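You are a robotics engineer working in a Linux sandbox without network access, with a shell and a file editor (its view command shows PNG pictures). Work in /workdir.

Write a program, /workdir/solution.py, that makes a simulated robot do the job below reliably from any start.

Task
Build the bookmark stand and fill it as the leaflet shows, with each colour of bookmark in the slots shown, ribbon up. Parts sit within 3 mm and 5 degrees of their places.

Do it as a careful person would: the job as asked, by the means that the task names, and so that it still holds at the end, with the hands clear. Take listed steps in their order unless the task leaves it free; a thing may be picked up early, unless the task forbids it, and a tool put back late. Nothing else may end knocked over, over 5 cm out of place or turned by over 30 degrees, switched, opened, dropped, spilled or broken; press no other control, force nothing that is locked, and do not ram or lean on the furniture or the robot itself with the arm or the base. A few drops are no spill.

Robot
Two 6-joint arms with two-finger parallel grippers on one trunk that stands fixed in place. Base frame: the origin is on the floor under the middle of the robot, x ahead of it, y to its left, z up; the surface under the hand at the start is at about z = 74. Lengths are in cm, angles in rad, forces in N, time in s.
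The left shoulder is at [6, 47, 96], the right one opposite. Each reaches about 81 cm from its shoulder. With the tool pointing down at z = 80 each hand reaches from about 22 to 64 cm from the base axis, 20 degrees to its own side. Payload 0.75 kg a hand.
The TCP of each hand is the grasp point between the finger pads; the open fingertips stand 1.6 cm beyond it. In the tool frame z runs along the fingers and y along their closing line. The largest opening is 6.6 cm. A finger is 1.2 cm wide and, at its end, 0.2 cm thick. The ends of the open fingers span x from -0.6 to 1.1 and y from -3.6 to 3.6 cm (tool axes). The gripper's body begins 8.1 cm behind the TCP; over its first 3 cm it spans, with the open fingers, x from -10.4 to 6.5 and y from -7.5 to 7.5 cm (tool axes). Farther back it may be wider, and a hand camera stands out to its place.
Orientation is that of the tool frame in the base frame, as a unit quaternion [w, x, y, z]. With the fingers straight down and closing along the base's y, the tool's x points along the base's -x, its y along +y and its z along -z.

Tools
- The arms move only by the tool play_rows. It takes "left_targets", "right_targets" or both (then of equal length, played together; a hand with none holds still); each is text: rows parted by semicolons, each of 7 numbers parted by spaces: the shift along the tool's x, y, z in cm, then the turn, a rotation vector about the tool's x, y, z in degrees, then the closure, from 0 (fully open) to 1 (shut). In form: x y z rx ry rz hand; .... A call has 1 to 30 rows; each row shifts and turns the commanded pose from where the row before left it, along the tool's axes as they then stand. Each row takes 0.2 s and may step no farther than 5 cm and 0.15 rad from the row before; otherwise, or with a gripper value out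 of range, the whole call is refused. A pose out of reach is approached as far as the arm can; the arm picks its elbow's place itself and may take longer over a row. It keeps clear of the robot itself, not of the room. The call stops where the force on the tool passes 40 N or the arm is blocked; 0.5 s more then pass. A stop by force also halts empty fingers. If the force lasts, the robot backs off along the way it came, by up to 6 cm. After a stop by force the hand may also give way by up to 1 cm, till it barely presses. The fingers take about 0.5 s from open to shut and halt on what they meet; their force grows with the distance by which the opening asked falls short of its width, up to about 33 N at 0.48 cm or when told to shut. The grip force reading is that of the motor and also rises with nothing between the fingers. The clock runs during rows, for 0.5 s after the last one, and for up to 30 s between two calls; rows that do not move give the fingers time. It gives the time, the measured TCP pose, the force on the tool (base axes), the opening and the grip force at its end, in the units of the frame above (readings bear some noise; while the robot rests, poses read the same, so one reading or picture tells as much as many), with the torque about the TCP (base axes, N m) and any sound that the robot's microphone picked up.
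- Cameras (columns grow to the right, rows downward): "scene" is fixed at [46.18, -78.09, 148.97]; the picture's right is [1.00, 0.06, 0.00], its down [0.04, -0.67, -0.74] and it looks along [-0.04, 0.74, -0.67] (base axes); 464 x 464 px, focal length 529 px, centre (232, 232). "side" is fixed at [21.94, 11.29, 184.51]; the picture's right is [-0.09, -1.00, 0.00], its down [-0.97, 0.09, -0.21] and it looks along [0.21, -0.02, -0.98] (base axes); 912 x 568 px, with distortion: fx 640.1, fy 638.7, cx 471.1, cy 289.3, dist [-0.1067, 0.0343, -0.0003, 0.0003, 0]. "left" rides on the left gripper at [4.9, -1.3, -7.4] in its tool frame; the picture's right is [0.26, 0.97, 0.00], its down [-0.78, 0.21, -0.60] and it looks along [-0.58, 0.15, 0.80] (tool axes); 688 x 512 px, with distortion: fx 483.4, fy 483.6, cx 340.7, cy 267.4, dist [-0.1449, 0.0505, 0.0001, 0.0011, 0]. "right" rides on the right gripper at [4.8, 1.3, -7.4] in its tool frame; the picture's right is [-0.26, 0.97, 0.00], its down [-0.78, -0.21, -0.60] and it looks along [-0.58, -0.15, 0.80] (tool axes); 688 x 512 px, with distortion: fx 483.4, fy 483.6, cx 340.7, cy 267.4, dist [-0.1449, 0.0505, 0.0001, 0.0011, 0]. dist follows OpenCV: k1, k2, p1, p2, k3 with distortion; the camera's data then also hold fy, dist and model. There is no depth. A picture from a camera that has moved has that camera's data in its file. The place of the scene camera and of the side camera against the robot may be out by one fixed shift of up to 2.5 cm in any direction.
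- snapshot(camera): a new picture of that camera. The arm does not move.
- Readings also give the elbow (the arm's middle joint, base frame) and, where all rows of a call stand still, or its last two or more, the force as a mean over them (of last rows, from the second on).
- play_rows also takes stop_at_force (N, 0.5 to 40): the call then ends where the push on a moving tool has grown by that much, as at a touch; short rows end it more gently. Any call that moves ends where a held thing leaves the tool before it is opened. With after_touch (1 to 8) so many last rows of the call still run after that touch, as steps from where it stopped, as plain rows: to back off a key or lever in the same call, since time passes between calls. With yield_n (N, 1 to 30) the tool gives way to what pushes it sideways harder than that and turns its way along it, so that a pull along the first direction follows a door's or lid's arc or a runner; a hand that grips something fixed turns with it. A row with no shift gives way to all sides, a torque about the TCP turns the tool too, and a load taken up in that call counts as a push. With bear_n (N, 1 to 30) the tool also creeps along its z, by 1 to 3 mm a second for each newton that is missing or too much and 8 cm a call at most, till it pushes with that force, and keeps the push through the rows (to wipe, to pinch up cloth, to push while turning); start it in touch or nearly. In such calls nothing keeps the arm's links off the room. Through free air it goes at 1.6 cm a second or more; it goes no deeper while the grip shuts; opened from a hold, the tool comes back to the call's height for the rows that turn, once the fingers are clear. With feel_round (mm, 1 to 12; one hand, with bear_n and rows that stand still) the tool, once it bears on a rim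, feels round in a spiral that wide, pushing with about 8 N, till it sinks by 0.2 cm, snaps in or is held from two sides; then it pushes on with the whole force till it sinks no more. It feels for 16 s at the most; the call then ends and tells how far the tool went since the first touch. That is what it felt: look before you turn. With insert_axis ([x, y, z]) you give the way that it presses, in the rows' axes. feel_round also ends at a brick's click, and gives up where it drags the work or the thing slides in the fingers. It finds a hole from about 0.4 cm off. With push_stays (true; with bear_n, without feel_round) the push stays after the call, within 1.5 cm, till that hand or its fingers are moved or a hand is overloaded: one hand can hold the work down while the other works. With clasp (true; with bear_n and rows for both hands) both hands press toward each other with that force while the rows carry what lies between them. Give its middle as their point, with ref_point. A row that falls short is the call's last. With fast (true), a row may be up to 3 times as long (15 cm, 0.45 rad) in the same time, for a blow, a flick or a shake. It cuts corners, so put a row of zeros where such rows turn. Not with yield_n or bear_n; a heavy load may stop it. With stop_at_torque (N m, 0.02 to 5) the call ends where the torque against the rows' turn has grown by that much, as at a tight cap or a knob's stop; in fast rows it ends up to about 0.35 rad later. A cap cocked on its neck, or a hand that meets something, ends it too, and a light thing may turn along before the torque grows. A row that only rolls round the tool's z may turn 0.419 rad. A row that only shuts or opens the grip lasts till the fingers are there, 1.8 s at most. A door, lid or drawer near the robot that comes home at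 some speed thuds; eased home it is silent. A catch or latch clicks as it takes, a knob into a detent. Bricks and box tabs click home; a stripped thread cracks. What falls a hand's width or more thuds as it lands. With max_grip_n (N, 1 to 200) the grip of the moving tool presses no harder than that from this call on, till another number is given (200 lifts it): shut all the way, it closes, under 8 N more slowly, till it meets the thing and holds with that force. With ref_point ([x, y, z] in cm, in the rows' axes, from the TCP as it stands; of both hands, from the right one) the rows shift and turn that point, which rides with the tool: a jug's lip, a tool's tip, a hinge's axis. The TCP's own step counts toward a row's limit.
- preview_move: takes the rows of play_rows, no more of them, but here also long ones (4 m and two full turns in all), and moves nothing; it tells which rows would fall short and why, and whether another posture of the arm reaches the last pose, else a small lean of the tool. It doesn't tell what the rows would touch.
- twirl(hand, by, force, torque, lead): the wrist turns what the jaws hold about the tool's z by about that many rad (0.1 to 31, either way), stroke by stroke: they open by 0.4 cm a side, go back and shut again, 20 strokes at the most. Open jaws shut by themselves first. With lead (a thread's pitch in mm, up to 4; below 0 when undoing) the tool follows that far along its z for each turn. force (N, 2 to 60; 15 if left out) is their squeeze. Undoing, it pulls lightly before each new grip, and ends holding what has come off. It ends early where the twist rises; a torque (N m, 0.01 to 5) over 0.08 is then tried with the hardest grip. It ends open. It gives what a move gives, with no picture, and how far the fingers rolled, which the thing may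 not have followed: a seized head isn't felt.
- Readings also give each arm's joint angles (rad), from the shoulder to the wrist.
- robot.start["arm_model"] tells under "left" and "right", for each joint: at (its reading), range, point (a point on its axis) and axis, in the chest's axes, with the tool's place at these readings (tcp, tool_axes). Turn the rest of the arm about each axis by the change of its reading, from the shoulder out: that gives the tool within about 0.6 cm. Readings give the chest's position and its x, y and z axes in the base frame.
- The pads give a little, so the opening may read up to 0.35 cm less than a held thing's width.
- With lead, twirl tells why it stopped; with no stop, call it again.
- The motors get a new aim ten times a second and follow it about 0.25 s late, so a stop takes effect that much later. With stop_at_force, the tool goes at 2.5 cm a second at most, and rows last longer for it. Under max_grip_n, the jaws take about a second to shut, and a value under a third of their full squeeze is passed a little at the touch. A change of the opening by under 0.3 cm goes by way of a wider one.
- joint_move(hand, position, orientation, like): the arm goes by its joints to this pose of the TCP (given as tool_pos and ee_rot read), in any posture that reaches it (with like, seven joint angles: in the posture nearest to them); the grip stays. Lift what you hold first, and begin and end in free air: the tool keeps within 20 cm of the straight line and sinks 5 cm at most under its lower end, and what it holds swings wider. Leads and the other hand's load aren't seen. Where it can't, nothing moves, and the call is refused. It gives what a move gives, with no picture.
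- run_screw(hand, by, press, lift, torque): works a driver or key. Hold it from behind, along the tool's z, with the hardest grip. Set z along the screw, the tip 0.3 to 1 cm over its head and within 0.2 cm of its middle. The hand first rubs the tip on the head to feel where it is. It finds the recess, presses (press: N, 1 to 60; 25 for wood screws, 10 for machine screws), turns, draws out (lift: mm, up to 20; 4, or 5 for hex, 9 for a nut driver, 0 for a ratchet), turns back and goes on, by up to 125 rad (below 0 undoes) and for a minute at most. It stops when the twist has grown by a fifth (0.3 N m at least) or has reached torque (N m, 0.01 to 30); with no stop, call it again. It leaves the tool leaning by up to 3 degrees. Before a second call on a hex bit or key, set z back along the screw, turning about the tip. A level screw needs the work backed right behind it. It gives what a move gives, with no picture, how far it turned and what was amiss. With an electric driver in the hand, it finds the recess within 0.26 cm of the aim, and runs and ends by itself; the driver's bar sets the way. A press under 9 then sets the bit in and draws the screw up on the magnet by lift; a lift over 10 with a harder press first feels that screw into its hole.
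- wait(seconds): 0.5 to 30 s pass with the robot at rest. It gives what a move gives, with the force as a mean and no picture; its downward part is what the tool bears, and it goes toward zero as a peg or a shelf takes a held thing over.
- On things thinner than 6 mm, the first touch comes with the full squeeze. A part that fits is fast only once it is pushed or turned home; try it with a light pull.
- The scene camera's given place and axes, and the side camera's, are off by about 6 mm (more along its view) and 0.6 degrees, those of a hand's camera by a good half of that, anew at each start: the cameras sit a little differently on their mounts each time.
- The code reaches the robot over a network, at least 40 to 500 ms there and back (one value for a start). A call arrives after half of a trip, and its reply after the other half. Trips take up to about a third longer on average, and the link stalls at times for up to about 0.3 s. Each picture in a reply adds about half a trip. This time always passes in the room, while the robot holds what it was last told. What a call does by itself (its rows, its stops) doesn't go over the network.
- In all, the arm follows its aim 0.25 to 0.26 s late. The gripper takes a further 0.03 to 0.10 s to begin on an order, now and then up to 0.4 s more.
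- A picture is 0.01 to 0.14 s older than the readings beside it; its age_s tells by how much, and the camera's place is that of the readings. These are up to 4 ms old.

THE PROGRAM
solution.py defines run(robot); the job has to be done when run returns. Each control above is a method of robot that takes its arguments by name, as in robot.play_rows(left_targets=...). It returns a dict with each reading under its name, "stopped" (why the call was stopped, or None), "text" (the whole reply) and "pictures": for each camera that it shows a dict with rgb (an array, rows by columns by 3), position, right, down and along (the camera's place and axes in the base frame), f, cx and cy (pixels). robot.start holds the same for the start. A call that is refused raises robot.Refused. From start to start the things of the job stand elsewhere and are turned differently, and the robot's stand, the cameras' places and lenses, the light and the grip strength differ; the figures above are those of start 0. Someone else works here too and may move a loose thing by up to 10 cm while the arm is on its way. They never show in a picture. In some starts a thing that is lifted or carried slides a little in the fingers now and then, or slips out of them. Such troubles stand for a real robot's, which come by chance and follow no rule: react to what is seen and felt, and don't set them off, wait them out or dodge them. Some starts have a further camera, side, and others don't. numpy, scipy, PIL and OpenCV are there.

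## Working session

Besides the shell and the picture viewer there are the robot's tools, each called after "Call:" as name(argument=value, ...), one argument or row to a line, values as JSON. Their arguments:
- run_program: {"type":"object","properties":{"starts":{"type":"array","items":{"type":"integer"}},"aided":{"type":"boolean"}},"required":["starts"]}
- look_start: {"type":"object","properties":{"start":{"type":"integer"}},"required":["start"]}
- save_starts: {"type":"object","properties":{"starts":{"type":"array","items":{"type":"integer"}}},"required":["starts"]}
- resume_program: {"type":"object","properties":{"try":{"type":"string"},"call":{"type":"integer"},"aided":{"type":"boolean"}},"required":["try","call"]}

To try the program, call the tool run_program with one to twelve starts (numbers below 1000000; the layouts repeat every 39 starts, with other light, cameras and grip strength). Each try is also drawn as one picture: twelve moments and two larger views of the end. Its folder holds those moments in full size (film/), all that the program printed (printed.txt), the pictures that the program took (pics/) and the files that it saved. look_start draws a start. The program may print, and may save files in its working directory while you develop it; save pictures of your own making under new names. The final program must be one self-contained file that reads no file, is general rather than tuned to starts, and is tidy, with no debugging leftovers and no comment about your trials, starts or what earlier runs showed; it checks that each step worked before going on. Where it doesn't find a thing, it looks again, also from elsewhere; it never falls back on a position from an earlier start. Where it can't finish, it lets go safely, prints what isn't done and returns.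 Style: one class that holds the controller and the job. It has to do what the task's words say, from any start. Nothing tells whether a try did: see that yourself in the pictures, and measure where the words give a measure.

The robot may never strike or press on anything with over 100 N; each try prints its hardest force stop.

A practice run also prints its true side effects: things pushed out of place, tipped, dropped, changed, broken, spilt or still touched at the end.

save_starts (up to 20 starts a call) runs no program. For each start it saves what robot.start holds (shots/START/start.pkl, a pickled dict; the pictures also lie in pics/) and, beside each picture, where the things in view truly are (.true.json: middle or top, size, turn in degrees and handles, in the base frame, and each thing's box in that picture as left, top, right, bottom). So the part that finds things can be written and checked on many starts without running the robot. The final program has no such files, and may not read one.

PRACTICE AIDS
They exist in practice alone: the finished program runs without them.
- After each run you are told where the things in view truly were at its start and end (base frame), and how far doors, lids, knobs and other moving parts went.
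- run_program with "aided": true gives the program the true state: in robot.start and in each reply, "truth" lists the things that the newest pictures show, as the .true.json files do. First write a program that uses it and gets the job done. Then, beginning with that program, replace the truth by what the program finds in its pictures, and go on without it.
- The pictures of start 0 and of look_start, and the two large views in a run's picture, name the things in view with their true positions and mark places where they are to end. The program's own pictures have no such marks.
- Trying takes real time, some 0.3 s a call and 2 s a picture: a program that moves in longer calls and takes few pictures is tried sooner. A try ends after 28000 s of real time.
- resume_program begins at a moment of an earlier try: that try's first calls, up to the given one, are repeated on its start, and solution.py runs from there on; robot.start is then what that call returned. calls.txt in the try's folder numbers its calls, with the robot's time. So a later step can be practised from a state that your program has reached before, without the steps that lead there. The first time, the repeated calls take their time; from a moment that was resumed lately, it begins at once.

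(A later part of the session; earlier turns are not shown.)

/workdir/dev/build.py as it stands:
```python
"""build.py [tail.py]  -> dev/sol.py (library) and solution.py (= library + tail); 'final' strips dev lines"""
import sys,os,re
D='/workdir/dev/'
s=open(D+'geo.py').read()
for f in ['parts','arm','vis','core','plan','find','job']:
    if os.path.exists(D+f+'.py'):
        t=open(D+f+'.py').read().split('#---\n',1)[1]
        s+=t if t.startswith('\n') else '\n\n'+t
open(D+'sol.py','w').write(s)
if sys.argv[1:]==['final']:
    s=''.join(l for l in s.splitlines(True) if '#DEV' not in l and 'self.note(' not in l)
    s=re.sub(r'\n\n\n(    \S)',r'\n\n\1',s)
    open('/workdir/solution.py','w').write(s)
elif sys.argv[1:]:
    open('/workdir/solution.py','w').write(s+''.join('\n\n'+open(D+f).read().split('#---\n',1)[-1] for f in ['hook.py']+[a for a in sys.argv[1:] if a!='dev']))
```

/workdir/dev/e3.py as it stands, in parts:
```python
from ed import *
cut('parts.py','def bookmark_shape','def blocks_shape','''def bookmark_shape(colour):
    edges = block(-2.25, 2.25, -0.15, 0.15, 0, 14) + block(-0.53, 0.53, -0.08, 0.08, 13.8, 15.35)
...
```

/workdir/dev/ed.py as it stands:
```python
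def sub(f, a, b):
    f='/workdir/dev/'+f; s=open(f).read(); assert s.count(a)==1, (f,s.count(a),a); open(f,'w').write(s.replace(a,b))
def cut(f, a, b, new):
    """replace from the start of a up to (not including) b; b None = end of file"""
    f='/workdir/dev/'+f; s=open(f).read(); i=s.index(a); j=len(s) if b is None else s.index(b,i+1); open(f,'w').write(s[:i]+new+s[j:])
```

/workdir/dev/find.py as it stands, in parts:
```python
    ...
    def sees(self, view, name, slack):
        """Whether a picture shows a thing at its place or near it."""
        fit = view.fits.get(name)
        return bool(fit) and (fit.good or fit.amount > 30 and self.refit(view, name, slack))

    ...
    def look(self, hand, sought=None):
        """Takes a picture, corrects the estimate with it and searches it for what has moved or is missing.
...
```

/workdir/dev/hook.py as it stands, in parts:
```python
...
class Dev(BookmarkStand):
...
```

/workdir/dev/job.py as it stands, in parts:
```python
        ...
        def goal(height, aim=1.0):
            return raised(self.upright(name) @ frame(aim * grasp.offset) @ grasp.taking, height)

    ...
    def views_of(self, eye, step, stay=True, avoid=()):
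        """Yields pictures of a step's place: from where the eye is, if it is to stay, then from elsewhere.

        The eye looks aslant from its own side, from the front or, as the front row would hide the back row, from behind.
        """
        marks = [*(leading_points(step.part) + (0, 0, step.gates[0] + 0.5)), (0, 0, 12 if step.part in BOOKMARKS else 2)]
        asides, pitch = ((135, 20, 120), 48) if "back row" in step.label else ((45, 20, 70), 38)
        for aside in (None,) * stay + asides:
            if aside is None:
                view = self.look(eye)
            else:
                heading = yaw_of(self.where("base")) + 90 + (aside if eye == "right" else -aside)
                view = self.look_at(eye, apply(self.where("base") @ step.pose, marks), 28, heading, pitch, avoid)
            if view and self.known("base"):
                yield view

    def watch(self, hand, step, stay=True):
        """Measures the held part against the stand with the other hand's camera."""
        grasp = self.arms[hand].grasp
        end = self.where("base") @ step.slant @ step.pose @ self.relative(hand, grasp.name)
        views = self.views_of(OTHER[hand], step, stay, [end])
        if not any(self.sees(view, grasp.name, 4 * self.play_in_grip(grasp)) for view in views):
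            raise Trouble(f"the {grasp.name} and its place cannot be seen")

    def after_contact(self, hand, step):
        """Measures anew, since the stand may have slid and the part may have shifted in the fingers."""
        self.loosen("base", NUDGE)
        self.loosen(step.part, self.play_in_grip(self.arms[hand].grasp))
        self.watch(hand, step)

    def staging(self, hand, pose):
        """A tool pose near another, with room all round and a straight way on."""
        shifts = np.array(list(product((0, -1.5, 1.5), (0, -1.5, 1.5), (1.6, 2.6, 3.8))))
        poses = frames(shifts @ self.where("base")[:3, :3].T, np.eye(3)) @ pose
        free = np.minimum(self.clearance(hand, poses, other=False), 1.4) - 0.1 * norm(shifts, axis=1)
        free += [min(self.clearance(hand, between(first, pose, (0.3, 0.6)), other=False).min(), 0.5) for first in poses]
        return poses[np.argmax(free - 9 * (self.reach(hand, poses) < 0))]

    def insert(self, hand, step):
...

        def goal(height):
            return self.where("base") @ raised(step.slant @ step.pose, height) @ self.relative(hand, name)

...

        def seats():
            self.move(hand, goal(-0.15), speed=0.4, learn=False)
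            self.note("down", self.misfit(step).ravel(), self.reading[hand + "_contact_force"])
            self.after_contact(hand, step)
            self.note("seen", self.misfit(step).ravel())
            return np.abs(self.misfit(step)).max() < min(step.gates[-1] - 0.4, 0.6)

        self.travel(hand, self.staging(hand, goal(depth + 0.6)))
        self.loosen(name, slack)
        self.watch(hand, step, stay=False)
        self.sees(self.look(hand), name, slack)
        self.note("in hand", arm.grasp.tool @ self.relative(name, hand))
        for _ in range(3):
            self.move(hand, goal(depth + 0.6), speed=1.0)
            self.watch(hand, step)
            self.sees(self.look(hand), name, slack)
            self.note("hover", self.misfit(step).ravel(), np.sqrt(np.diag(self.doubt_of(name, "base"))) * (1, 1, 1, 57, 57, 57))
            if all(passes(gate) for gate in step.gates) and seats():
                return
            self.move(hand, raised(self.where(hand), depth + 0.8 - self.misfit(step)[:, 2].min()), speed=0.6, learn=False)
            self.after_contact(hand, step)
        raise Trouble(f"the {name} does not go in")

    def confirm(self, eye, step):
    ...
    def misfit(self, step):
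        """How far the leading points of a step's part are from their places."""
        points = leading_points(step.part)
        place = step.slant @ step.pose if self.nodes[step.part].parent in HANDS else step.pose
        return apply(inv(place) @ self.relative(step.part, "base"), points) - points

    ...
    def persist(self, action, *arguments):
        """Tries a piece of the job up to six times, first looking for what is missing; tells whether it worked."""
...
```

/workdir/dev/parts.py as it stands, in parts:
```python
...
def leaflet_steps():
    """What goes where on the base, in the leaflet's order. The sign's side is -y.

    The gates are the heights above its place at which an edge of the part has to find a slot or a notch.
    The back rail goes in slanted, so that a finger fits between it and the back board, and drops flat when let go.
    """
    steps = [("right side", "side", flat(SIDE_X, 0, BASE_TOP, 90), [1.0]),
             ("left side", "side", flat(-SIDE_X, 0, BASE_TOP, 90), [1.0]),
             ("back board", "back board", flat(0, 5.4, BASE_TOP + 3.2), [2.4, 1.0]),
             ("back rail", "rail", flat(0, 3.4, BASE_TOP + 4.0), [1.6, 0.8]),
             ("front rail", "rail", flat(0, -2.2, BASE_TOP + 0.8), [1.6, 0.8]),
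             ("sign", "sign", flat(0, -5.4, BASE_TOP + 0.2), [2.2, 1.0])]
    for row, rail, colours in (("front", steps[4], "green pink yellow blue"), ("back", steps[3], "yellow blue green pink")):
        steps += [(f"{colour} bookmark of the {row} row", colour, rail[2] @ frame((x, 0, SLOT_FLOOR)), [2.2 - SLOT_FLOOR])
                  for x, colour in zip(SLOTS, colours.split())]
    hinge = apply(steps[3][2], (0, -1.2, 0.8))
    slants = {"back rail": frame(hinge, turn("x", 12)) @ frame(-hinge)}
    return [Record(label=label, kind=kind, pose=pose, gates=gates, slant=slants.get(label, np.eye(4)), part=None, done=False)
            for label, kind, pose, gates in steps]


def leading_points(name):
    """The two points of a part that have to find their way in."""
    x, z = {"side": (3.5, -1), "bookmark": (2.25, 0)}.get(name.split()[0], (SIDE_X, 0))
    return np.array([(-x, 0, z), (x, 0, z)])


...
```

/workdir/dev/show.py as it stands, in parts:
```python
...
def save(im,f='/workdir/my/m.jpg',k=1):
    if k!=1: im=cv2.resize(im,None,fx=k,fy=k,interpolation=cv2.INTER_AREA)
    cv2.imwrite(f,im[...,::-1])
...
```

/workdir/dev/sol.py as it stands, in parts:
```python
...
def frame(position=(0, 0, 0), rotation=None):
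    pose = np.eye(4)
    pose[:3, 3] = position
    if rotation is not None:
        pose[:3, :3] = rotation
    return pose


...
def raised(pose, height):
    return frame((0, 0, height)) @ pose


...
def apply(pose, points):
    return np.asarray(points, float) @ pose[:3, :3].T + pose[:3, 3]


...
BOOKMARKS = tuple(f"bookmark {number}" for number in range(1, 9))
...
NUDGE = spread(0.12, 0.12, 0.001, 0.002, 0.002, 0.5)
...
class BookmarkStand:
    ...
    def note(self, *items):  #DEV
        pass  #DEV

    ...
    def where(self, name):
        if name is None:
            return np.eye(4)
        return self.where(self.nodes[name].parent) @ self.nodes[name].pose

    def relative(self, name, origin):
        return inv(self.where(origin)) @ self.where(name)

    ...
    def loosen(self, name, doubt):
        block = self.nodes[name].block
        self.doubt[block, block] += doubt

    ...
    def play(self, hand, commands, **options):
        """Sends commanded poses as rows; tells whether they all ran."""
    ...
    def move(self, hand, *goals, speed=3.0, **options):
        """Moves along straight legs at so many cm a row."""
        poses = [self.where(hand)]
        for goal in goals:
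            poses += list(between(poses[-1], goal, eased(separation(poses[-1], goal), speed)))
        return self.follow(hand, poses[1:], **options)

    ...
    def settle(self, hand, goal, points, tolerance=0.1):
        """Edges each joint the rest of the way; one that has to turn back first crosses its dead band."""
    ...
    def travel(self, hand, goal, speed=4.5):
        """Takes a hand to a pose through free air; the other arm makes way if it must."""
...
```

```bash
cd /workdir/dev; python3 - <<'E'
from ed import *
cut('job.py','''        def goal(height):
            return self.where("base") @ raised(step.slant''','''        def seats():''','''        def goal(height, lead=(0, 0, 0)):
            return frame(lead) @ self.where("base") @ raised(step.slant @ step.pose, height) @ self.relative(hand, name)

        def tips():
            return apply(self.relative(name, hand), leading_points(name))

        def height():
            return self.misfit(step)[:, 2].max()

        def passes(gate):
            """The arm drifts about as much as the fit allows, so it may take several light tries, each aimed off."""
            lead = np.zeros(3)
            for attempt in range(4):
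                if attempt or height() > gate + 0.7:
                    self.move(hand, goal(gate + 0.4, lead), speed=0.4, learn=False)
                if attempt and (name in BOOKMARKS or attempt % 2 == 0):
                    self.after_contact(hand, step)
                    self.sees(self.look(hand), name, slack)
                self.settle(hand, goal(gate + 0.35, lead), tips(), 0.17)
                self.note("settled", self.misfit(step).ravel(), lead)
                self.move(hand, goal(gate - 0.45, lead), speed=0.3, learn=False)
                self.note("entry", gate, self.misfit(step).ravel(), self.reading[hand + "_contact_force"])
                if height() > gate - 0.3 and np.abs(self.misfit(step)[:, :2]).max() < 0.2:
                    self.play(hand, [raised(arm.command, -0.3)] * 2)
                self.after_contact(hand, step)
                self.note("seen", self.misfit(step).ravel())
                if height() < gate - 0.2:
                    return True
                if norm(self.misfit(step) - (0, 0, gate), axis=1).max() > 1.2:
                    break
                if height() > gate + 0.25:  # it was stopped, so it is lower than it seems
                    self.nodes[name].pose = self.nodes[name].pose @ frame((0, 0, gate - height()))
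                lead -= (apply(self.where(hand), tips()) - apply(goal(0), tips())).mean(0) * (0.5, 0.5, 0)
            return False

''')
sub('job.py','''        self.travel(hand, self.staging(hand, goal(depth + 0.6)))
        self.loosen(name, slack)
        self.watch(hand, step, stay=False)
        self.sees(self.look(hand), name, slack)
        self.note("in hand", arm.grasp.tool @ self.relative(name, hand))
        for _ in range(3):
            self.move(hand, goal(depth + 0.6), speed=1.0)
''','''        self.travel(hand, self.staging(hand, goal(depth + 0.6)))
        for _ in range(4):
            self.loosen(name, slack)
            self.watch(hand, step, stay=False)
            self.sees(self.look(hand), name, slack)
            self.note("in hand", arm.grasp.tool @ self.relative(name, hand))
            self.move(hand, goal(depth + 0.6), speed=1.0)
''')
sub('job.py','''speed=0.6, learn=False)
            self.after_contact(hand, step)
''','''speed=0.6, learn=False)
            self.loosen("base", NUDGE)
            step.asides = np.roll(step.asides, -1)
''')
sub('job.py','''        """Yields pictures of a step's place: from where the eye is, if it is to stay, then from elsewhere.

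        The eye looks aslant from its own side, from the front or, as the front row would hide the back row, from behind.
        """
''','''        """Yields pictures of a step's place: from where the eye is, if it is to stay, then from elsewhere."""
''')
sub('job.py','''        asides, pitch = ((135, 20, 120), 48) if "back row" in step.label else ((45, 20, 70), 38)
        for aside in (None,) * stay + asides:
''','''        for aside in [None] * stay + list(step.asides):
''')
sub('job.py','''marks), 28, heading, pitch, avoid)''','''marks), 28, heading, 34 + aside / 10, avoid)''')
sub('parts.py','''    return [Record(label=label, kind=kind, pose=pose, gates=gates, slant=slants.get(label, np.eye(4)), part=None, done=False)
''','''    return [Record(label=label, kind=kind, pose=pose, gates=gates, slant=slants.get(label, np.eye(4)),
                   asides=(135, 115, 20) if "back row" in label else (45, 20, 70), part=None, done=False)
''')
sub('parts.py','''and drops flat when let go.
''','''and drops flat when let go.
    The asides are the angles off the front from which the free hand may watch; the front row hides the back row.
''')
E
cat ed.py; sed -n '/def insert/,/def confirm/p' job.py | tail -32; python3 build.py dev; ./lg 027_32 "STEP" | tail -8; ls ../runs/027_start25/st | grep state | tr '\n' ' '; cat exp8.py
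```

```text
def sub(f, a, b):
    f='/workdir/dev/'+f; s=open(f).read(); assert s.count(a)==1, (f,s.count(a),a); open(f,'w').write(s.replace(a,b))
def cut(f, a, b, new):
    """replace from the start of a up to (not including) b; b None = end of file"""
    f='/workdir/dev/'+f; s=open(f).read(); i=s.index(a); j=len(s) if b is None else s.index(b,i+1); open(f,'w').write(s[:i]+new+s[j:])
                if norm(self.misfit(step) - (0, 0, gate), axis=1).max() > 1.2:
                    break
                if height() > gate + 0.25:  # it was stopped, so it is lower than it seems
                    self.nodes[name].pose = self.nodes[name].pose @ frame((0, 0, gate - height()))
                lead -= (apply(self.where(hand), tips()) - apply(goal(0), tips())).mean(0) * (0.5, 0.5, 0)
            return False

        def seats():
            self.move(hand, goal(-0.15), speed=0.4, learn=False)
            self.note("down", self.misfit(step).ravel(), self.reading[hand + "_contact_force"])
            self.after_contact(hand, step)
            self.note("seen", self.misfit(step).ravel())
            return np.abs(self.misfit(step)).max() < min(step.gates[-1] - 0.4, 0.6)

        self.travel(hand, self.staging(hand, goal(depth + 0.6)))
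        for _ in range(4):
            self.loosen(name, slack)
            self.watch(hand, step, stay=False)
            self.sees(self.look(hand), name, slack)
            self.note("in hand", arm.grasp.tool @ self.relative(name, hand))
            self.move(hand, goal(depth + 0.6), speed=1.0)
            self.watch(hand, step)
            self.sees(self.look(hand), name, slack)
            self.note("hover", self.misfit(step).ravel(), np.sqrt(np.diag(self.doubt_of(name, "base"))) * (1, 1, 1, 57, 57, 57))
            if all(passes(gate) for gate in step.gates) and seats():
                return
            self.move(hand, raised(self.where(hand), depth + 0.8 - self.misfit(step)[:, 2].min()), speed=0.6, learn=False)
            self.loosen("base", NUDGE)
            step.asides = np.roll(step.asides, -1)
        raise Trouble(f"the {name} does not go in")

    def confirm(self, eye, step):
305 STEP yellow bookmark of the front row
344 STEP blue bookmark of the front row
498 STEP yellow bookmark of the back row
528 STEP blue bookmark of the back row
558 STEP green bookmark of the back row
593 STEP pink bookmark of the back row
622 STEP tidy_bookmarks
783 STEP retire
step127.state step14.state step156.state step186.state step2.state step219.state step247.state step277.state step306.state step459.state step495.state step50.state step524.state step552.state step584.state step75.state step756.state step97.state #---
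def finish(s):
    s.persist(s.fit_part, s.steps[3]); s.note('X', s.true(s.steps[3].part), s.true('back board'), s.true('base'))
Dev.finish = finish
```

```bash
cd /workdir/dev; cat > exp9.py <<'E'
#---
def finish(s):
    for step in [t for t in s.steps if not t.done][:2]: s.persist(s.fit_part, step)
Dev.finish = finish
E
python3 build.py exp9.py; echo /workdir/runs/027_start31/st/step378.state > resume.txt
```

```text
(no output)
```

Call:
resume_program(
  try="027_start31",
  call=378,
  aided=true,
)

```text
start 31: the program ran to its end; ended at 791 s after 74 calls; force stops 0; side effects: none; picture: runs/028_start31/film.png
truly, at the start (base frame, cm): bookmark stand base middle [52.8, 1.6, 74.7], turned -98.0 degrees; stepped side middle [58.9, 39.7, 80.1], turned -90.0 degrees; stepped side middle [58.9, 25.3, 80.1], turned -90.0 degrees; slotted rail middle [31.9, 6.8, 75.1], turned 109.0 degrees; slotted rail middle [35.0, 36.8, 75.6], turned -62.0 degrees; pink sign middle [50.3, 32.5, 76.8], turned -90.0 degrees; blue back board middle [54.5, 32.5, 77.6], turned -90.0 degrees; green bookmark middle [53.2, -29.9, 82.7], turned -90.0 degrees; pink bookmark middle [44.2, -35.7, 82.7], turned -90.0 degrees; yellow bookmark middle [43.9, -18.3, 82.7], turned -90.0 degrees; blue bookmark middle [52.9, -24.1, 82.7], turned -90.0 degrees; yellow bookmark middle [53.2, -35.7, 82.7], turned -90.0 degrees; blue bookmark middle [44.2, -29.9, 82.7], turned -90.0 degrees; green bookmark middle [44.2, -24.1, 82.7], turned -90.0 degrees; pink bookmark middle [53.2, -18.3, 82.7], turned -90.0 degrees; wood parts board middle [49.5, 32.5, 75.9], turned -90.0 degrees
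truly, at the end (base frame, cm): bookmark stand base middle [29.5, 4.1, 74.7], turned -88.0 degrees; stepped side middle [29.9, -7.1, 77.7], turned 2.0 degrees; stepped side middle [29.2, 15.3, 77.7], turned 2.0 degrees; slotted rail middle [27.3, 4.1, 77.3], turned 92.0 degrees; slotted rail middle [32.9, 4.3, 80.5], turned -88.0 degrees; pink sign middle [24.1, 4.0, 77.6], turned -88.0 degrees; blue back board middle [34.9, 4.3, 81.4], turned -88.0 degrees; green bookmark middle [53.2, -29.9, 82.7], turned -90.0 degrees; pink bookmark middle [27.2, 6.6, 84.6], turned -89.0 degrees; yellow bookmark middle [27.3, 1.5, 84.6], turned -89.0 degrees; blue bookmark middle [32.3, 6.8, 87.8], turned -88.0 degrees; yellow bookmark middle [32.7, 12.0, 87.8], turned -88.0 degrees; blue bookmark middle [28.1, -3.5, 84.6], turned -88.0 degrees; green bookmark middle [27.2, 11.8, 84.6], turned -89.0 degrees; pink bookmark middle [53.2, -18.3, 82.7], turned -90.0 degrees; wood parts board middle [49.2, 32.5, 75.9], turned -90.0 degrees
```

```bash
cd /workdir/dev; ./lg 028_31 | cut -c1-110 | head -50; echo /workdir/runs/027_start32/st/step344.state > resume.txt
```

```text
0 STEP yellow bookmark of the back row
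0 grasp bookmark 8 .25 [0. 0. 12.2] -25 -88.456 .0
4 at grasp [-.17 -.16 .04 .08 -.22 -.36]
6 width .18 [-.22 -.01 .08 .19 -.02 -.35]
9 support holder .628 .397
16 in hand [.01 .02 -.59 .01 -.6 -.4]
19 hover [.07 .1 2.2 .07 .09 2.18] [.05 .05 .07 .23 .22 .47]
20 settled [0. .1 1.88 0. .1 1.87] [0. 0. 0.]
21 entry 1.5 [-.1 .03 1.14 -.1 .04 1.13] [8.8, 15.7, 1.7]
22 seen [-.08 .04 1.19 -.08 .05 1.16]
23 down [-.01 .08 -.15 -.01 .09 -.14] [-.1, -.9, 1.6]
24 seen [-.11 .07 -.1 -.11 .08 -.11]
28 PLACED yellow bookmark of the back row [-.1 .09 -.07 -.13 .41 .14]
28 STEP blue bookmark of the back row
28 grasp bookmark 6 .028 [0. 0. 12.2] -15 -88.502 .0
32 at grasp [0. -.04 -.05 .08 .12 .07]
33 width .18 [-.03 -.11 -.02 .24 .08 .08]
36 support holder .54 .32
43 in hand [.11 -.19 -.06 -.77 -.77 -.54]
46 hover [-.05 .12 2.41 -.05 .1 2.38] [.05 .05 .06 .24 .22 .56]
47 settled [.13 -.05 1.71 .13 -.04 1.73] [0. 0. 0.]
48 entry 1.5 [-.01 .07 1.38 -.01 .07 1.37] [7.0, 12.9, 3.9]
50 seen [0. .1 1.4 0. .1 1.35]
56 settled [.18 -.39 1.47 .18 -.38 1.52] [-.05 -0. 0.]
57 entry 1.5 [-.14 -.04 1.46 -.14 -.02 1.43] [6.5, 13.0, 3.4]
59 seen [-.35 .03 1.47 -.35 .03 1.37]
65 settled [.19 -.15 1.7 .19 -.14 1.72] [-.06 -.18 0.]
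66 entry 1.5 [.02 -.09 1.32 .02 -.07 1.3] [5.0, 10.9, 2.0]
68 seen [-.06 -.05 1.3 -.06 -.06 1.25]
69 down [.15 -.01 -.06 .15 -.02 -.06] [-5.1, -10.0, 2.3]
70 seen [.06 -.03 -.04 .06 -.06 -.03]
74 PLACED blue bookmark of the back row [.08 0. -.01 4.51 .04 -.41]
74 END real 116 cpu 11
```

```bash
cd /workdir/dev; python3 build.py dev
```

```text
(no output)
```

Call:
run_program(
  starts=[28,33,34,35,36,37,38,19,20,21],
  aided=true,
)

```text
start 28: the program ran to its end; ended at 862 s after 503 calls; force stops 0; side effects: none; picture: runs/029_start28/film.png
truly, at the start (base frame, cm): bookmark stand base middle [41.3, -7.5, 74.7], turned -25.0 degrees; stepped side middle [59.0, 32.5, 80.1], turned -91.0 degrees; stepped side middle [58.8, 18.1, 80.1], turned -91.0 degrees; slotted rail middle [39.1, 34.1, 75.9], turned -81.0 degrees; slotted rail middle [45.7, 25.5, 75.9], turned -91.0 degrees; pink sign middle [50.3, 25.4, 76.8], turned -91.0 degrees; blue back board middle [54.5, 25.3, 77.6], turned -91.0 degrees; green bookmark middle [53.4, -40.8, 82.7], turned -87.0 degrees; pink bookmark middle [44.7, -47.1, 82.7], turned -87.0 degrees; yellow bookmark middle [43.4, -29.8, 82.7], turned -87.0 degrees; blue bookmark middle [52.7, -35.0, 82.7], turned -87.0 degrees; yellow bookmark middle [53.7, -46.6, 82.7], turned -87.0 degrees; blue bookmark middle [44.4, -41.3, 82.7], turned -87.0 degrees; green bookmark middle [44.0, -35.5, 82.7], turned -87.0 degrees; pink bookmark middle [52.7, -29.2, 82.7], turned -87.0 degrees; wood parts board middle [49.5, 25.4, 75.9], turned -91.0 degrees
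truly, at the end (base frame, cm): bookmark stand base middle [29.3, 3.7, 74.7], turned -88.0 degrees; stepped side middle [29.7, -7.5, 77.7], turned 2.0 degrees; stepped side middle [28.9, 14.9, 77.7], turned 2.0 degrees; slotted rail middle [32.7, 3.8, 80.5], turned -88.0 degrees; slotted rail middle [27.1, 3.6, 77.3], turned 92.0 degrees; pink sign middle [23.9, 3.5, 77.6], turned -88.0 degrees; blue back board middle [34.7, 3.8, 81.4], turned -88.0 degrees; green bookmark middle [32.8, 1.3, 87.8], turned -87.0 degrees; pink bookmark middle [26.8, 6.1, 84.6], turned -88.0 degrees; yellow bookmark middle [27.4, 1.0, 84.6], turned -88.0 degrees; blue bookmark middle [32.8, 6.5, 87.8], turned -88.0 degrees; yellow bookmark middle [32.6, 11.5, 87.8], turned -88.0 degrees; blue bookmark middle [27.5, -4.0, 84.6], turned -88.0 degrees; green bookmark middle [26.7, 11.2, 84.6], turned -88.0 degrees; pink bookmark middle [32.8, -3.7, 87.8], turned -88.0 degrees; bookmark holder middle [48.5, -38.2, 75.6], turned -87.0 degrees
The stand is built and filled.

start 33: the program ran to its end; ended at 917 s after 529 calls; force stops 0; side effects: none; picture: runs/029_start33/film.png
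truly, at the start (base frame, cm): bookmark stand base middle [54.4, -3.2, 74.7], turned -84.0 degrees; stepped side middle [63.9, 34.7, 80.1], turned -90.0 degrees; stepped side middle [63.9, 20.3, 80.1], turned -90.0 degrees; slotted rail middle [36.8, 33.7, 75.5], turned -55.0 degrees; slotted rail middle [34.1, -2.0, 75.1], turned 85.0 degrees; pink sign middle [55.3, 27.5, 76.8], turned -90.0 degrees; blue back board middle [59.5, 27.5, 77.6], turned -90.0 degrees; green bookmark middle [59.6, -34.6, 82.7], turned -81.0 degrees; pink bookmark middle [51.6, -41.7, 82.7], turned -81.0 degrees; yellow bookmark middle [48.6, -24.6, 82.7], turned -81.0 degrees; blue bookmark middle [58.4, -28.9, 82.7], turned -81.0 degrees; yellow bookmark middle [60.5, -40.3, 82.7], turned -81.0 degrees; blue bookmark middle [50.7, -36.0, 82.7], turned -81.0 degrees; green bookmark middle [49.8, -30.3, 82.7], turned -81.0 degrees; pink bookmark middle [57.8, -23.1, 82.7], turned -81.0 degrees; bookmark holder middle [54.5, -32.5, 75.6], turned -81.0 degrees
truly, at the end (base frame, cm): bookmark stand base middle [29.5, 3.9, 74.7], turned -89.0 degrees; stepped side middle [29.6, -7.3, 77.7], turned 1.0 degrees; stepped side middle [29.3, 15.1, 77.7], turned 1.0 degrees; slotted rail middle [32.9, 3.9, 80.5], turned 91.0 degrees; slotted rail middle [27.3, 3.8, 77.3], turned -89.0 degrees; pink sign middle [24.1, 3.8, 77.6], turned -89.0 degrees; blue back board middle [34.8, 3.9, 81.4], turned -89.0 degrees; green bookmark middle [32.7, 1.4, 87.8], turned 91.0 degrees; pink bookmark middle [27.3, 6.3, 84.6], turned 90.0 degrees; yellow bookmark middle [27.4, 1.3, 84.6], turned 90.0 degrees; blue bookmark middle [32.9, 6.5, 87.8], turned 91.0 degrees; yellow bookmark middle [32.8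, 11.5, 87.8], turned 90.0 degrees; blue bookmark middle [27.4, -3.8, 84.6], turned 90.0 degrees; green bookmark middle [27.4, 11.6, 84.6], turned 91.0 degrees; pink bookmark middle [32.8, -3.8, 87.8], turned 91.0 degrees; bookmark holder middle [54.5, -32.5, 75.6], turned -81.0 degrees
The stand is built and filled.

start 34: the program ran to its end; ended at 1251 s after 584 calls; force stops 0; side effects: none; picture: runs/029_start34/film.png
truly, at the start (base frame, cm): bookmark stand base middle [41.6, -7.4, 74.7], turned 105.0 degrees; stepped side middle [58.9, 29.7, 80.1], turned -90.0 degrees; stepped side middle [58.9, 15.3, 80.1], turned -90.0 degrees; slotted rail middle [36.9, 22.5, 75.7], turned -113.0 degrees; slotted rail middle [45.7, 22.5, 75.9], turned -90.0 degrees; pink sign middle [50.3, 22.5, 76.8], turned -90.0 degrees; blue back board middle [54.5, 22.5, 77.6], turned -90.0 degrees; green bookmark middle [53.2, -39.9, 82.7], turned -90.0 degrees; pink bookmark middle [44.2, -45.7, 82.7], turned -90.0 degrees; yellow bookmark middle [43.8, -28.3, 82.7], turned -90.0 degrees; blue bookmark middle [52.8, -34.1, 82.7], turned -90.0 degrees; yellow bookmark middle [53.2, -45.7, 82.7], turned -90.0 degrees; blue bookmark middle [44.2, -39.9, 82.7], turned -90.0 degrees; green bookmark middle [44.2, -34.1, 82.7], turned -90.0 degrees; pink bookmark middle [53.2, -28.3, 82.7], turned -90.0 degrees; wood parts board middle [49.5, 22.5, 75.9], turned -90.0 degrees
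truly, at the end (base frame, cm): bookmark stand base middle [28.6, 3.7, 74.7], turned 89.0 degrees; stepped side middle [28.5, -7.4, 77.7], turned -1.0 degrees; stepped side middle [28.7, 15.0, 77.7], turned -1.0 degrees; slotted rail middle [32.0, 3.8, 80.5], turned -91.0 degrees; slotted rail middle [26.4, 3.8, 77.3], turned -91.0 degrees; pink sign middle [23.2, 3.8, 77.6], turned -91.0 degrees; blue back board middle [34.0, 3.7, 81.4], turned -91.0 degrees; green bookmark middle [31.8, 1.2, 87.8], turned -91.0 degrees; pink bookmark middle [26.2, 6.3, 84.6], turned -91.0 degrees; yellow bookmark middle [26.3, 1.3, 84.6], turned -91.0 degrees; blue bookmark middle [31.7, 6.3, 87.8], turned -91.0 degrees; yellow bookmark middle [32.3, 11.5, 87.8], turned -91.0 degrees; blue bookmark middle [26.3, -3.9, 84.6], turned -92.0 degrees; green bookmark middle [26.7, 11.5, 84.6], turned -91.0 degrees; pink bookmark middle [31.7, -3.9, 87.8], turned -91.0 degrees; bookmark holder middle [48.5, -37.0, 75.6], turned -90.0 degrees
The stand is built and filled.

start 35: the program ran to its end; ended at 832 s after 477 calls; force stops 0; side effects: none; picture: runs/029_start35/film.png
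truly, at the start (base frame, cm): bookmark stand base middle [29.4, -12.4, 74.7], turned 83.0 degrees; stepped side middle [58.9, 39.7, 80.1], turned -90.0 degrees; stepped side middle [58.9, 25.3, 80.1], turned -90.0 degrees; slotted rail middle [40.3, 32.5, 75.9], turned -90.0 degrees; slotted rail middle [45.2, 34.6, 75.9], turned -85.0 degrees; pink sign middle [50.3, 32.5, 76.8], turned -90.0 degrees; blue back board middle [54.5, 32.5, 77.6], turned -90.0 degrees; green bookmark middle [53.2, -29.9, 82.7], turned -90.0 degrees; pink bookmark middle [44.2, -35.7, 82.7], turned -90.0 degrees; yellow bookmark middle [43.9, -18.3, 82.7], turned -90.0 degrees; blue bookmark middle [52.9, -24.1, 82.7], turned -90.0 degrees; yellow bookmark middle [53.2, -35.7, 82.7], turned -90.0 degrees; blue bookmark middle [44.2, -29.9, 82.7], turned -90.0 degrees; green bookmark middle [44.2, -24.1, 82.7], turned -90.0 degrees; pink bookmark middle [53.2, -18.3, 82.7], turned -90.0 degrees; bookmark holder middle [48.5, -27.0, 75.6], turned -90.0 degrees
truly, at the end (base frame, cm): bookmark stand base middle [28.5, 3.9, 74.7], turned 90.0 degrees; stepped side middle [28.4, -7.2, 77.7], turned 0.0 degrees; stepped side middle [28.5, 15.2, 77.7], turned 0.0 degrees; slotted rail middle [31.9, 4.0, 80.5], turned -90.0 degrees; slotted rail middle [26.3, 4.0, 77.3], turned -90.0 degrees; pink sign middle [23.1, 4.0, 77.6], turned -90.0 degrees; blue back board middle [33.8, 3.9, 81.4], turned -90.0 degrees; green bookmark middle [32.0, 1.5, 87.8], turned -90.0 degrees; pink bookmark middle [26.5, 6.6, 84.6], turned -90.0 degrees; yellow bookmark middle [26.5, 1.4, 84.6], turned -90.0 degrees; blue bookmark middle [31.8, 6.6, 87.8], turned -90.0 degrees; yellow bookmark middle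 [31.9, 11.6, 87.8], turned -89.0 degrees; blue bookmark middle [26.3, -3.6, 84.6], turned -90.0 degrees; green bookmark middle [26.1, 11.6, 84.6], turned -90.0 degrees; pink bookmark middle [31.9, -3.6, 87.8], turned -90.0 degrees; bookmark holder middle [48.5, -27.0, 75.6], turned -90.0 degrees
The stand is built and filled.

start 36: the program ran to its end; ended at 1163 s after 612 calls; force stops 0; side effects: none; picture: runs/029_start36/film.png
truly, at the start (base frame, cm): bookmark stand base middle [51.6, -2.8, 74.7], turned 57.0 degrees; stepped side middle [63.9, 34.7, 80.1], turned -90.0 degrees; stepped side middle [63.9, 20.3, 80.1], turned -90.0 degrees; slotted rail middle [40.6, 31.1, 75.1], turned -94.0 degrees; slotted rail middle [50.7, 27.5, 75.9], turned -90.0 degrees; pink sign middle [55.3, 27.5, 76.8], turned -90.0 degrees; blue back board middle [59.5, 27.5, 77.6], turned -90.0 degrees; green bookmark middle [58.2, -34.9, 82.7], turned -90.0 degrees; pink bookmark middle [49.2, -40.7, 82.7], turned -90.0 degrees; yellow bookmark middle [48.8, -23.3, 82.7], turned -90.0 degrees; blue bookmark middle [57.8, -29.1, 82.7], turned -90.0 degrees; yellow bookmark middle [58.2, -40.7, 82.7], turned -90.0 degrees; blue bookmark middle [49.2, -34.9, 82.7], turned -90.0 degrees; green bookmark middle [49.2, -29.1, 82.7], turned -90.0 degrees; pink bookmark middle [58.2, -23.3, 82.7], turned -90.0 degrees
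truly, at the end (base frame, cm): bookmark stand base middle [29.5, 3.8, 74.7], turned 90.0 degrees; stepped side middle [29.4, -7.4, 77.7], turned 0.0 degrees; stepped side middle [29.4, 15.0, 77.7], turned 0.0 degrees; slotted rail middle [27.2, 3.8, 77.3], turned 90.0 degrees; slotted rail middle [32.8, 3.8, 80.5], turned -90.0 degrees; pink sign middle [24.0, 3.8, 77.6], turned -90.0 degrees; blue back board middle [34.8, 3.8, 81.4], turned -90.0 degrees; green bookmark middle [32.6, 1.1, 87.8], turned 90.0 degrees; pink bookmark middle [27.0, 6.3, 84.6], turned 90.0 degrees; yellow bookmark middle [27.0, 1.2, 84.6], turned 90.0 degrees; blue bookmark middle [32.6, 6.4, 87.8], turned 90.0 degrees; yellow bookmark middle [33.1, 11.4, 87.8], turned 90.0 degrees; blue bookmark middle [27.2, -4.0, 84.6], turned 89.0 degrees; green bookmark middle [27.5, 11.5, 84.6], turned 90.0 degrees; pink bookmark middle [32.8, -3.9, 87.8], turned 90.0 degrees; bookmark holder middle [53.5, -32.0, 75.6], turned -90.0 degrees
The stand is built and filled.

start 37: the program ran to its end; ended at 1227 s after 569 calls; force stops 0; side effects: none; picture: runs/029_start37/film.png
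truly, at the start (base frame, cm): bookmark stand base middle [52.0, -1.0, 74.7], turned 29.0 degrees; stepped side middle [63.9, 34.7, 80.1], turned -90.0 degrees; stepped side middle [63.9, 20.3, 80.1], turned -90.0 degrees; slotted rail middle [34.3, 27.5, 75.1], turned 121.0 degrees; slotted rail middle [50.7, 27.5, 75.9], turned -90.0 degrees; pink sign middle [55.3, 27.5, 76.8], turned -90.0 degrees; blue back board middle [59.5, 27.5, 77.6], turned -90.0 degrees; green bookmark middle [58.4, -36.4, 82.7], turned -86.0 degrees; pink bookmark middle [49.9, -42.8, 82.7], turned -86.0 degrees; yellow bookmark middle [48.3, -25.5, 82.7], turned -86.0 degrees; blue bookmark middle [57.7, -30.6, 82.7], turned -86.0 degrees; yellow bookmark middle [58.8, -42.2, 82.7], turned -86.0 degrees; blue bookmark middle [49.4, -37.0, 82.7], turned -86.0 degrees; green bookmark middle [49.0, -31.3, 82.7], turned -86.0 degrees; pink bookmark middle [57.6, -24.8, 82.7], turned -86.0 degrees; wood parts board middle [54.5, 27.5, 75.9], turned -90.0 degrees
truly, at the end (base frame, cm): bookmark stand base middle [29.6, 4.2, 74.7], turned 88.0 degrees; stepped side middle [29.3, -7.0, 77.7], turned -1.0 degrees; stepped side middle [29.9, 15.4, 77.7], turned -2.0 degrees; slotted rail middle [27.5, 4.2, 77.3], turned -92.0 degrees; slotted rail middle [33.1, 4.1, 80.5], turned -92.0 degrees; pink sign middle [24.3, 4.3, 77.6], turned -92.0 degrees; blue back board middle [35.0, 4.0, 81.4], turned -92.0 degrees; green bookmark middle [33.2, 1.6, 87.8], turned 88.0 degrees; pink bookmark middle [27.8, 6.8, 84.6], turned 88.0 degrees; yellow bookmark middle [27.4, 1.7, 84.6], turned 87.0 degrees; blue bookmark middle [33.2, 6.7, 87.8], turned 88.0 degrees; yellow bookmark middle [33.5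, 11.8, 87.8], turned 88.0 degrees; blue bookmark middle [27.4, -3.4, 84.6], turned 88.0 degrees; green bookmark middle [27.7, 11.9, 84.6], turned 88.0 degrees; pink bookmark middle [33.0, -3.5, 87.8], turned 88.0 degrees; bookmark holder middle [53.6, -33.8, 75.6], turned -86.0 degrees
Trouble: the rail 2 has moved.
The stand is built and filled.

start 38: the program ran to its end; ended at 940 s after 549 calls; force stops 0; side effects: none; picture: runs/029_start38/film.png
truly, at the start (base frame, cm): bookmark stand base middle [43.4, -3.1, 74.7], turned -147.0 degrees; stepped side middle [58.9, 34.7, 80.1], turned -90.0 degrees; stepped side middle [58.9, 20.3, 80.1], turned -90.0 degrees; slotted rail middle [37.1, 28.2, 75.1], turned -91.0 degrees; slotted rail middle [45.7, 27.5, 75.9], turned -90.0 degrees; pink sign middle [50.3, 27.5, 76.8], turned -90.0 degrees; blue back board middle [54.5, 27.5, 77.6], turned -90.0 degrees; green bookmark middle [53.2, -34.9, 82.7], turned -90.0 degrees; pink bookmark middle [44.2, -40.7, 82.7], turned -90.0 degrees; yellow bookmark middle [43.8, -23.3, 82.7], turned -90.0 degrees; blue bookmark middle [52.8, -29.1, 82.7], turned -90.0 degrees; yellow bookmark middle [53.2, -40.7, 82.7], turned -90.0 degrees; blue bookmark middle [44.2, -34.9, 82.7], turned -90.0 degrees; green bookmark middle [44.2, -29.1, 82.7], turned -90.0 degrees; pink bookmark middle [53.2, -23.3, 82.7], turned -90.0 degrees; wood parts board middle [49.5, 27.5, 75.9], turned -90.0 degrees
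truly, at the end (base frame, cm): bookmark stand base middle [29.1, 3.8, 74.7], turned -91.0 degrees; stepped side middle [28.9, -7.3, 77.7], turned -1.0 degrees; stepped side middle [29.3, 15.1, 77.7], turned -1.0 degrees; slotted rail middle [32.5, 3.8, 80.5], turned 89.0 degrees; slotted rail middle [26.9, 3.9, 77.3], turned 89.0 degrees; pink sign middle [23.7, 4.0, 77.6], turned -91.0 degrees; blue back board middle [34.4, 3.7, 81.4], turned -91.0 degrees; green bookmark middle [32.5, 1.4, 87.8], turned -91.0 degrees; pink bookmark middle [27.1, 6.5, 84.6], turned -91.0 degrees; yellow bookmark middle [26.8, 1.3, 84.6], turned -92.0 degrees; blue bookmark middle [32.8, 6.5, 87.8], turned -91.0 degrees; yellow bookmark middle [32.7, 11.6, 87.8], turned -90.0 degrees; blue bookmark middle [26.5, -3.7, 84.6], turned -91.0 degrees; green bookmark middle [26.8, 11.6, 84.6], turned -91.0 degrees; pink bookmark middle [32.2, -3.8, 87.8], turned -91.0 degrees; bookmark holder middle [48.5, -32.0, 75.6], turned -90.0 degrees
Trouble: the base has moved.
The stand is built and filled.

start 19: the program ran to its end; ended at 978 s after 520 calls; force stops 0; side effects: none; picture: runs/029_start19/film.png
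truly, at the start (base frame, cm): bookmark stand base middle [42.9, 4.8, 74.7], turned 26.0 degrees; stepped side middle [58.9, 44.7, 80.1], turned -90.0 degrees; stepped side middle [58.9, 30.3, 80.1], turned -90.0 degrees; slotted rail middle [28.7, 39.2, 75.1], turned 91.0 degrees; slotted rail middle [45.7, 37.5, 75.9], turned -90.0 degrees; pink sign middle [50.3, 37.5, 76.8], turned -90.0 degrees; blue back board middle [54.5, 37.5, 77.6], turned -90.0 degrees; green bookmark middle [53.2, -24.9, 82.7], turned -90.0 degrees; pink bookmark middle [44.2, -30.7, 82.7], turned -90.0 degrees; yellow bookmark middle [43.9, -13.3, 82.7], turned -90.0 degrees; blue bookmark middle [52.9, -19.1, 82.7], turned -90.0 degrees; yellow bookmark middle [53.2, -30.7, 82.7], turned -90.0 degrees; blue bookmark middle [44.2, -24.9, 82.7], turned -90.0 degrees; green bookmark middle [44.2, -19.1, 82.7], turned -90.0 degrees; pink bookmark middle [53.2, -13.3, 82.7], turned -90.0 degrees; wood parts board middle [49.5, 37.5, 75.9], turned -90.0 degrees
truly, at the end (base frame, cm): bookmark stand base middle [31.0, 3.5, 74.7], turned 83.0 degrees; stepped side middle [29.7, -7.6, 77.7], turned -7.0 degrees; stepped side middle [32.3, 14.6, 77.7], turned -7.0 degrees; slotted rail middle [28.8, 3.7, 77.3], turned -97.0 degrees; slotted rail middle [34.4, 3.1, 80.5], turned -97.0 degrees; pink sign middle [25.7, 4.1, 77.6], turned -97.0 degrees; blue back board middle [36.3, 2.8, 81.4], turned -97.0 degrees; green bookmark middle [34.3, 0.5, 87.8], turned 83.0 degrees; pink bookmark middle [28.9, 6.2, 84.6], turned 83.0 degrees; yellow bookmark middle [28.3, 1.2, 84.6], turned -97.0 degrees; blue bookmark middle [34.7, 5.7, 87.8], turned 83.0 degrees; yellow bookmark middle [35.5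, 10.6, 87.8], turned 83.0 degrees; blue bookmark middle [27.9, -3.9, 84.6], turned -98.0 degrees; green bookmark middle [29.6, 11.3, 84.6], turned 83.0 degrees; pink bookmark middle [33.3, -4.5, 87.8], turned 83.0 degrees; wood parts board middle [49.6, 37.6, 75.9], turned -90.0 degrees
The stand is built and filled.

start 20: the program ran to its end; ended at 879 s after 478 calls; force stops 0; side effects: none; picture: runs/029_start20/film.png
truly, at the start (base frame, cm): bookmark stand base middle [44.7, -4.9, 74.7], turned 177.0 degrees; stepped side middle [63.9, 34.7, 80.1], turned -90.0 degrees; stepped side middle [63.9, 20.3, 80.1], turned -90.0 degrees; slotted rail middle [39.6, 35.7, 75.6], turned 117.0 degrees; slotted rail middle [50.7, 27.5, 75.9], turned -90.0 degrees; pink sign middle [55.3, 27.5, 76.8], turned -90.0 degrees; blue back board middle [59.5, 27.5, 77.6], turned -90.0 degrees; green bookmark middle [57.6, -36.4, 82.7], turned -91.0 degrees; pink bookmark middle [48.5, -42.0, 82.7], turned -91.0 degrees; yellow bookmark middle [48.5, -24.6, 82.7], turned -91.0 degrees; blue bookmark middle [57.4, -30.6, 82.7], turned -91.0 degrees; yellow bookmark middle [57.5, -42.2, 82.7], turned -91.0 degrees; blue bookmark middle [48.6, -36.2, 82.7], turned -91.0 degrees; green bookmark middle [48.7, -30.4, 82.7], turned -91.0 degrees; pink bookmark middle [57.8, -24.8, 82.7], turned -91.0 degrees; bookmark holder middle [53.0, -33.4, 75.6], turned -91.0 degrees
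truly, at the end (base frame, cm): bookmark stand base middle [29.5, 4.1, 74.7], turned 92.0 degrees; stepped side middle [29.8, -7.0, 77.7], turned 2.0 degrees; stepped side middle [29.2, 15.4, 77.7], turned 2.0 degrees; slotted rail middle [32.9, 4.3, 80.5], turned -88.0 degrees; slotted rail middle [27.4, 4.1, 77.3], turned 92.0 degrees; pink sign middle [24.1, 4.0, 77.6], turned -88.0 degrees; blue back board middle [34.9, 4.3, 81.4], turned -88.0 degrees; green bookmark middle [32.8, 1.8, 87.8], turned 92.0 degrees; pink bookmark middle [27.3, 6.7, 84.6], turned 91.0 degrees; yellow bookmark middle [27.6, 1.6, 84.6], turned 92.0 degrees; blue bookmark middle [32.9, 6.9, 87.8], turned 92.0 degrees; yellow bookmark middle [32.7, 11.9, 87.8], turned 92.0 degrees; blue bookmark middle [27.8, -3.5, 84.6], turned 91.0 degrees; green bookmark middle [27.3, 11.9, 84.6], turned 92.0 degrees; pink bookmark middle [33.2, -3.3, 87.8], turned 92.0 degrees; bookmark holder middle [53.0, -33.4, 75.6], turned -91.0 degrees
The stand is built and filled.

start 21: the program ran to its end; ended at 938 s after 527 calls; force stops 0; side effects: none; picture: runs/029_start21/film.png
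truly, at the start (base frame, cm): bookmark stand base middle [47.3, -2.8, 74.7], turned 66.0 degrees; stepped side middle [63.9, 34.7, 80.1], turned -90.0 degrees; stepped side middle [63.9, 20.3, 80.1], turned -90.0 degrees; slotted rail middle [46.0, 37.8, 75.9], turned 80.0 degrees; slotted rail middle [33.3, 26.4, 75.1], turned 101.0 degrees; pink sign middle [55.3, 27.5, 76.8], turned -90.0 degrees; blue back board middle [59.5, 27.5, 77.6], turned -90.0 degrees; green bookmark middle [58.2, -34.9, 82.7], turned -90.0 degrees; pink bookmark middle [49.2, -40.7, 82.7], turned -90.0 degrees; yellow bookmark middle [48.9, -23.3, 82.7], turned -90.0 degrees; blue bookmark middle [57.9, -29.1, 82.7], turned -90.0 degrees; yellow bookmark middle [58.2, -40.7, 82.7], turned -90.0 degrees; blue bookmark middle [49.2, -34.9, 82.7], turned -90.0 degrees; green bookmark middle [49.2, -29.1, 82.7], turned -90.0 degrees; pink bookmark middle [58.2, -23.3, 82.7], turned -90.0 degrees; wood parts board middle [54.5, 27.5, 75.9], turned -90.0 degrees
truly, at the end (base frame, cm): bookmark stand base middle [29.5, 3.8, 74.7], turned 87.0 degrees; stepped side middle [29.0, -7.4, 77.7], turned -3.0 degrees; stepped side middle [30.0, 15.0, 77.7], turned -3.0 degrees; slotted rail middle [32.8, 3.6, 80.5], turned -93.0 degrees; slotted rail middle [27.3, 3.9, 77.3], turned -93.0 degrees; pink sign middle [24.1, 4.1, 77.6], turned -93.0 degrees; blue back board middle [34.8, 3.6, 81.4], turned -93.0 degrees; green bookmark middle [32.5, 1.0, 87.8], turned -93.0 degrees; pink bookmark middle [27.2, 6.4, 84.6], turned -93.0 degrees; yellow bookmark middle [27.0, 1.4, 84.6], turned -94.0 degrees; blue bookmark middle [33.2, 6.1, 87.8], turned -93.0 degrees; yellow bookmark middle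 [33.2, 11.2, 87.8], turned -93.0 degrees; blue bookmark middle [26.9, -3.7, 84.6], turned -94.0 degrees; green bookmark middle [27.5, 11.5, 84.6], turned -93.0 degrees; pink bookmark middle [32.3, -4.1, 87.8], turned -93.0 degrees; bookmark holder middle [53.5, -32.0, 75.6], turned -90.0 degrees
The stand is built and filled.
```

```bash
cd /workdir/dev; ./sm 029 150; python3 d8.py 029 | grep "^all"; for d in ../runs/029_*; do echo -n "${d##*start}: "; awk '/STEP/{if(n)printf "%d ",n;n=0} /\| entry/{n++} END{print ""}' $d/log.txt; done
```

```text
== 19 placed 15 1 520|978| END real 825 cpu 66
427 leans [3.01 4.86 -4.74 -.26 -4.81 -.17 -4.67 4.82]
499 leans [-.13 -1.19 2.81 -.24 1.27 -.01 1.14 -1.05]
516 leans [-.14 -1.17 -1.4 -.17 1.51 .09 1.27 -1.08]
== 20 placed 14 1 478|879| END real 741 cpu 61
442 leans [-4.77 .11 1.15 1.61 .03 .11 2.9 .26]
474 leans [.91 .05 1.18 1.77 .09 .15 -1.34 .26]
== 21 placed 14 1 527|938| END real 832 cpu 65
466 leans [4.71 4.78 -.67 -.09 4.33 -4.75 -1.18 4.6]
523 leans [-.95 -1.33 -.97 .14 -.2 1.54 -1.25 -1.26]
== 28 placed 14 1 503|862| END real 752 cpu 64
427 leans [3.66 -1.16 -4.6 4.78 -2.37 -2.58 .35 -1.43]
482 leans [-.69 -1.19 1.34 -2.38 1.36 1.3 -.07 -1.23]
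499 leans [-.64 -1.13 1.47 1.51 1.35 1.24 -.06 -1.4]
== 33 placed 14 1 529|917| END real 809 cpu 66
488 leans [-4.7 -.08 .22 -.13 .06 .17 4.97 5.02]
525 leans [1.41 -.02 .13 -.02 .12 .18 -1.03 -1.14]
== 34 placed 17 1 584|1251| END real 993 cpu 73
457 leans [-3.56 4.76 -1.57 -.08 1.69 2.24 4.78 -4.62]
511 leans [.79 -1.32 -1.79 -.36 2.1 -1.75 -1.19 3.33]
539 leans [1.15 -1.41 -1.96 -.3 -1.95 -1.67 -.66 -.61]
565 leans [.7 -1.57 2.12 -.23 1.76 -1.64 .17 -.57]
== 35 placed 14 1 477|832| END real 746 cpu 62
411 leans [5.16 1.5 -4.73 -.27 -.13 -3.25 -3.18 .2]
458 leans [-.8 1.53 1.31 -.21 -.06 2.13 .67 .19]
473 leans [-.53 1.81 1.76 .02 .29 -.5 1.02 .52]
== 36 placed 14 1 612|1163| END real 980 cpu 69
456 leans [-4.79 2.88 4.75 .15 -2.9 -4.7 4.77 4.48]
531 leans [1.52 -1.69 -.76 .04 2.33 1.79 -.59 -2.2]
557 leans [1.65 -1.97 -.85 -.21 -2.14 1.86 -.44 .94]
584 leans [1.7 2.04 -.89 -.18 1.76 2.21 -.9 1.]
== 37 placed 14 1 569|1226| END real 976 cpu 68
141 TROUBLE the rail 2 has moved
502 leans [.09 -2.77 .06 -4.71 4.18 .29 -3.62 -4.38]
565 leans [.36 1.74 .08 1.06 1.84 .03 1.23 1.47]
== 38 placed 14 1 549|940| END real 858 cpu 73
32 TROUBLE the base has moved
471 leans [4.41 -4.71 .06 4.62 .26 -4.75 .12 4.44]
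527 leans [-1.72 1.1 .12 4.75 .29 1.49 -.13 -.91]
545 leans [-1.72 1.18 .06 -1.14 .48 1.43 .81 -.95]
all 59 ok 0.63 back 0.03 over 0.34
19: 1 1 2 2 2 2 1 1 1 1 1 1 1 1 
20: 1 1 2 3 2 2 2 1 1 1 1 1 1 1 
21: 2 1 2 2 2 2 1 1 1 3 1 1 1 1 
28: 1 1 2 2 2 2 1 1 2 1 1 1 1 1 
33: 1 2 2 2 2 4 2 1 1 1 1 2 1 2 
34: 1 1 2 2 2 2 2 1 1 1 1 1 3 1 
35: 1 1 2 2 2 2 1 1 1 1 1 1 1 1 
36: 1 2 2 2 3 2 1 1 1 1 1 1 1 1 
37: 1 1 2 2 2 2 1 1 2 1 2 2 1 1 
38: 1 1 2 2 2 2 1 1 1 2 3 2 2 1 
```

```bash
cd /workdir; cd dev; python3 build.py final; cp ../solution.py keep_final_029.py; cd ..; ls runs/029_start36/film; python3 - <<'E'
from PIL import Image
im=Image.open('/workdir/runs/029_start36/film.png');print(im.size)
w,h=im.size
im.crop((0,int(h*.55),w,h)).save('/workdir/my/end.png')
E
```

```text
00_0s.png
01_40s.png
02_79s.png
03_125s.png
04_180s.png
05_259s.png
06_409s.png
07_568s.png
08_743s.png
09_871s.png
10_1019s.png
11_1163s.png
(1280, 1000)
```

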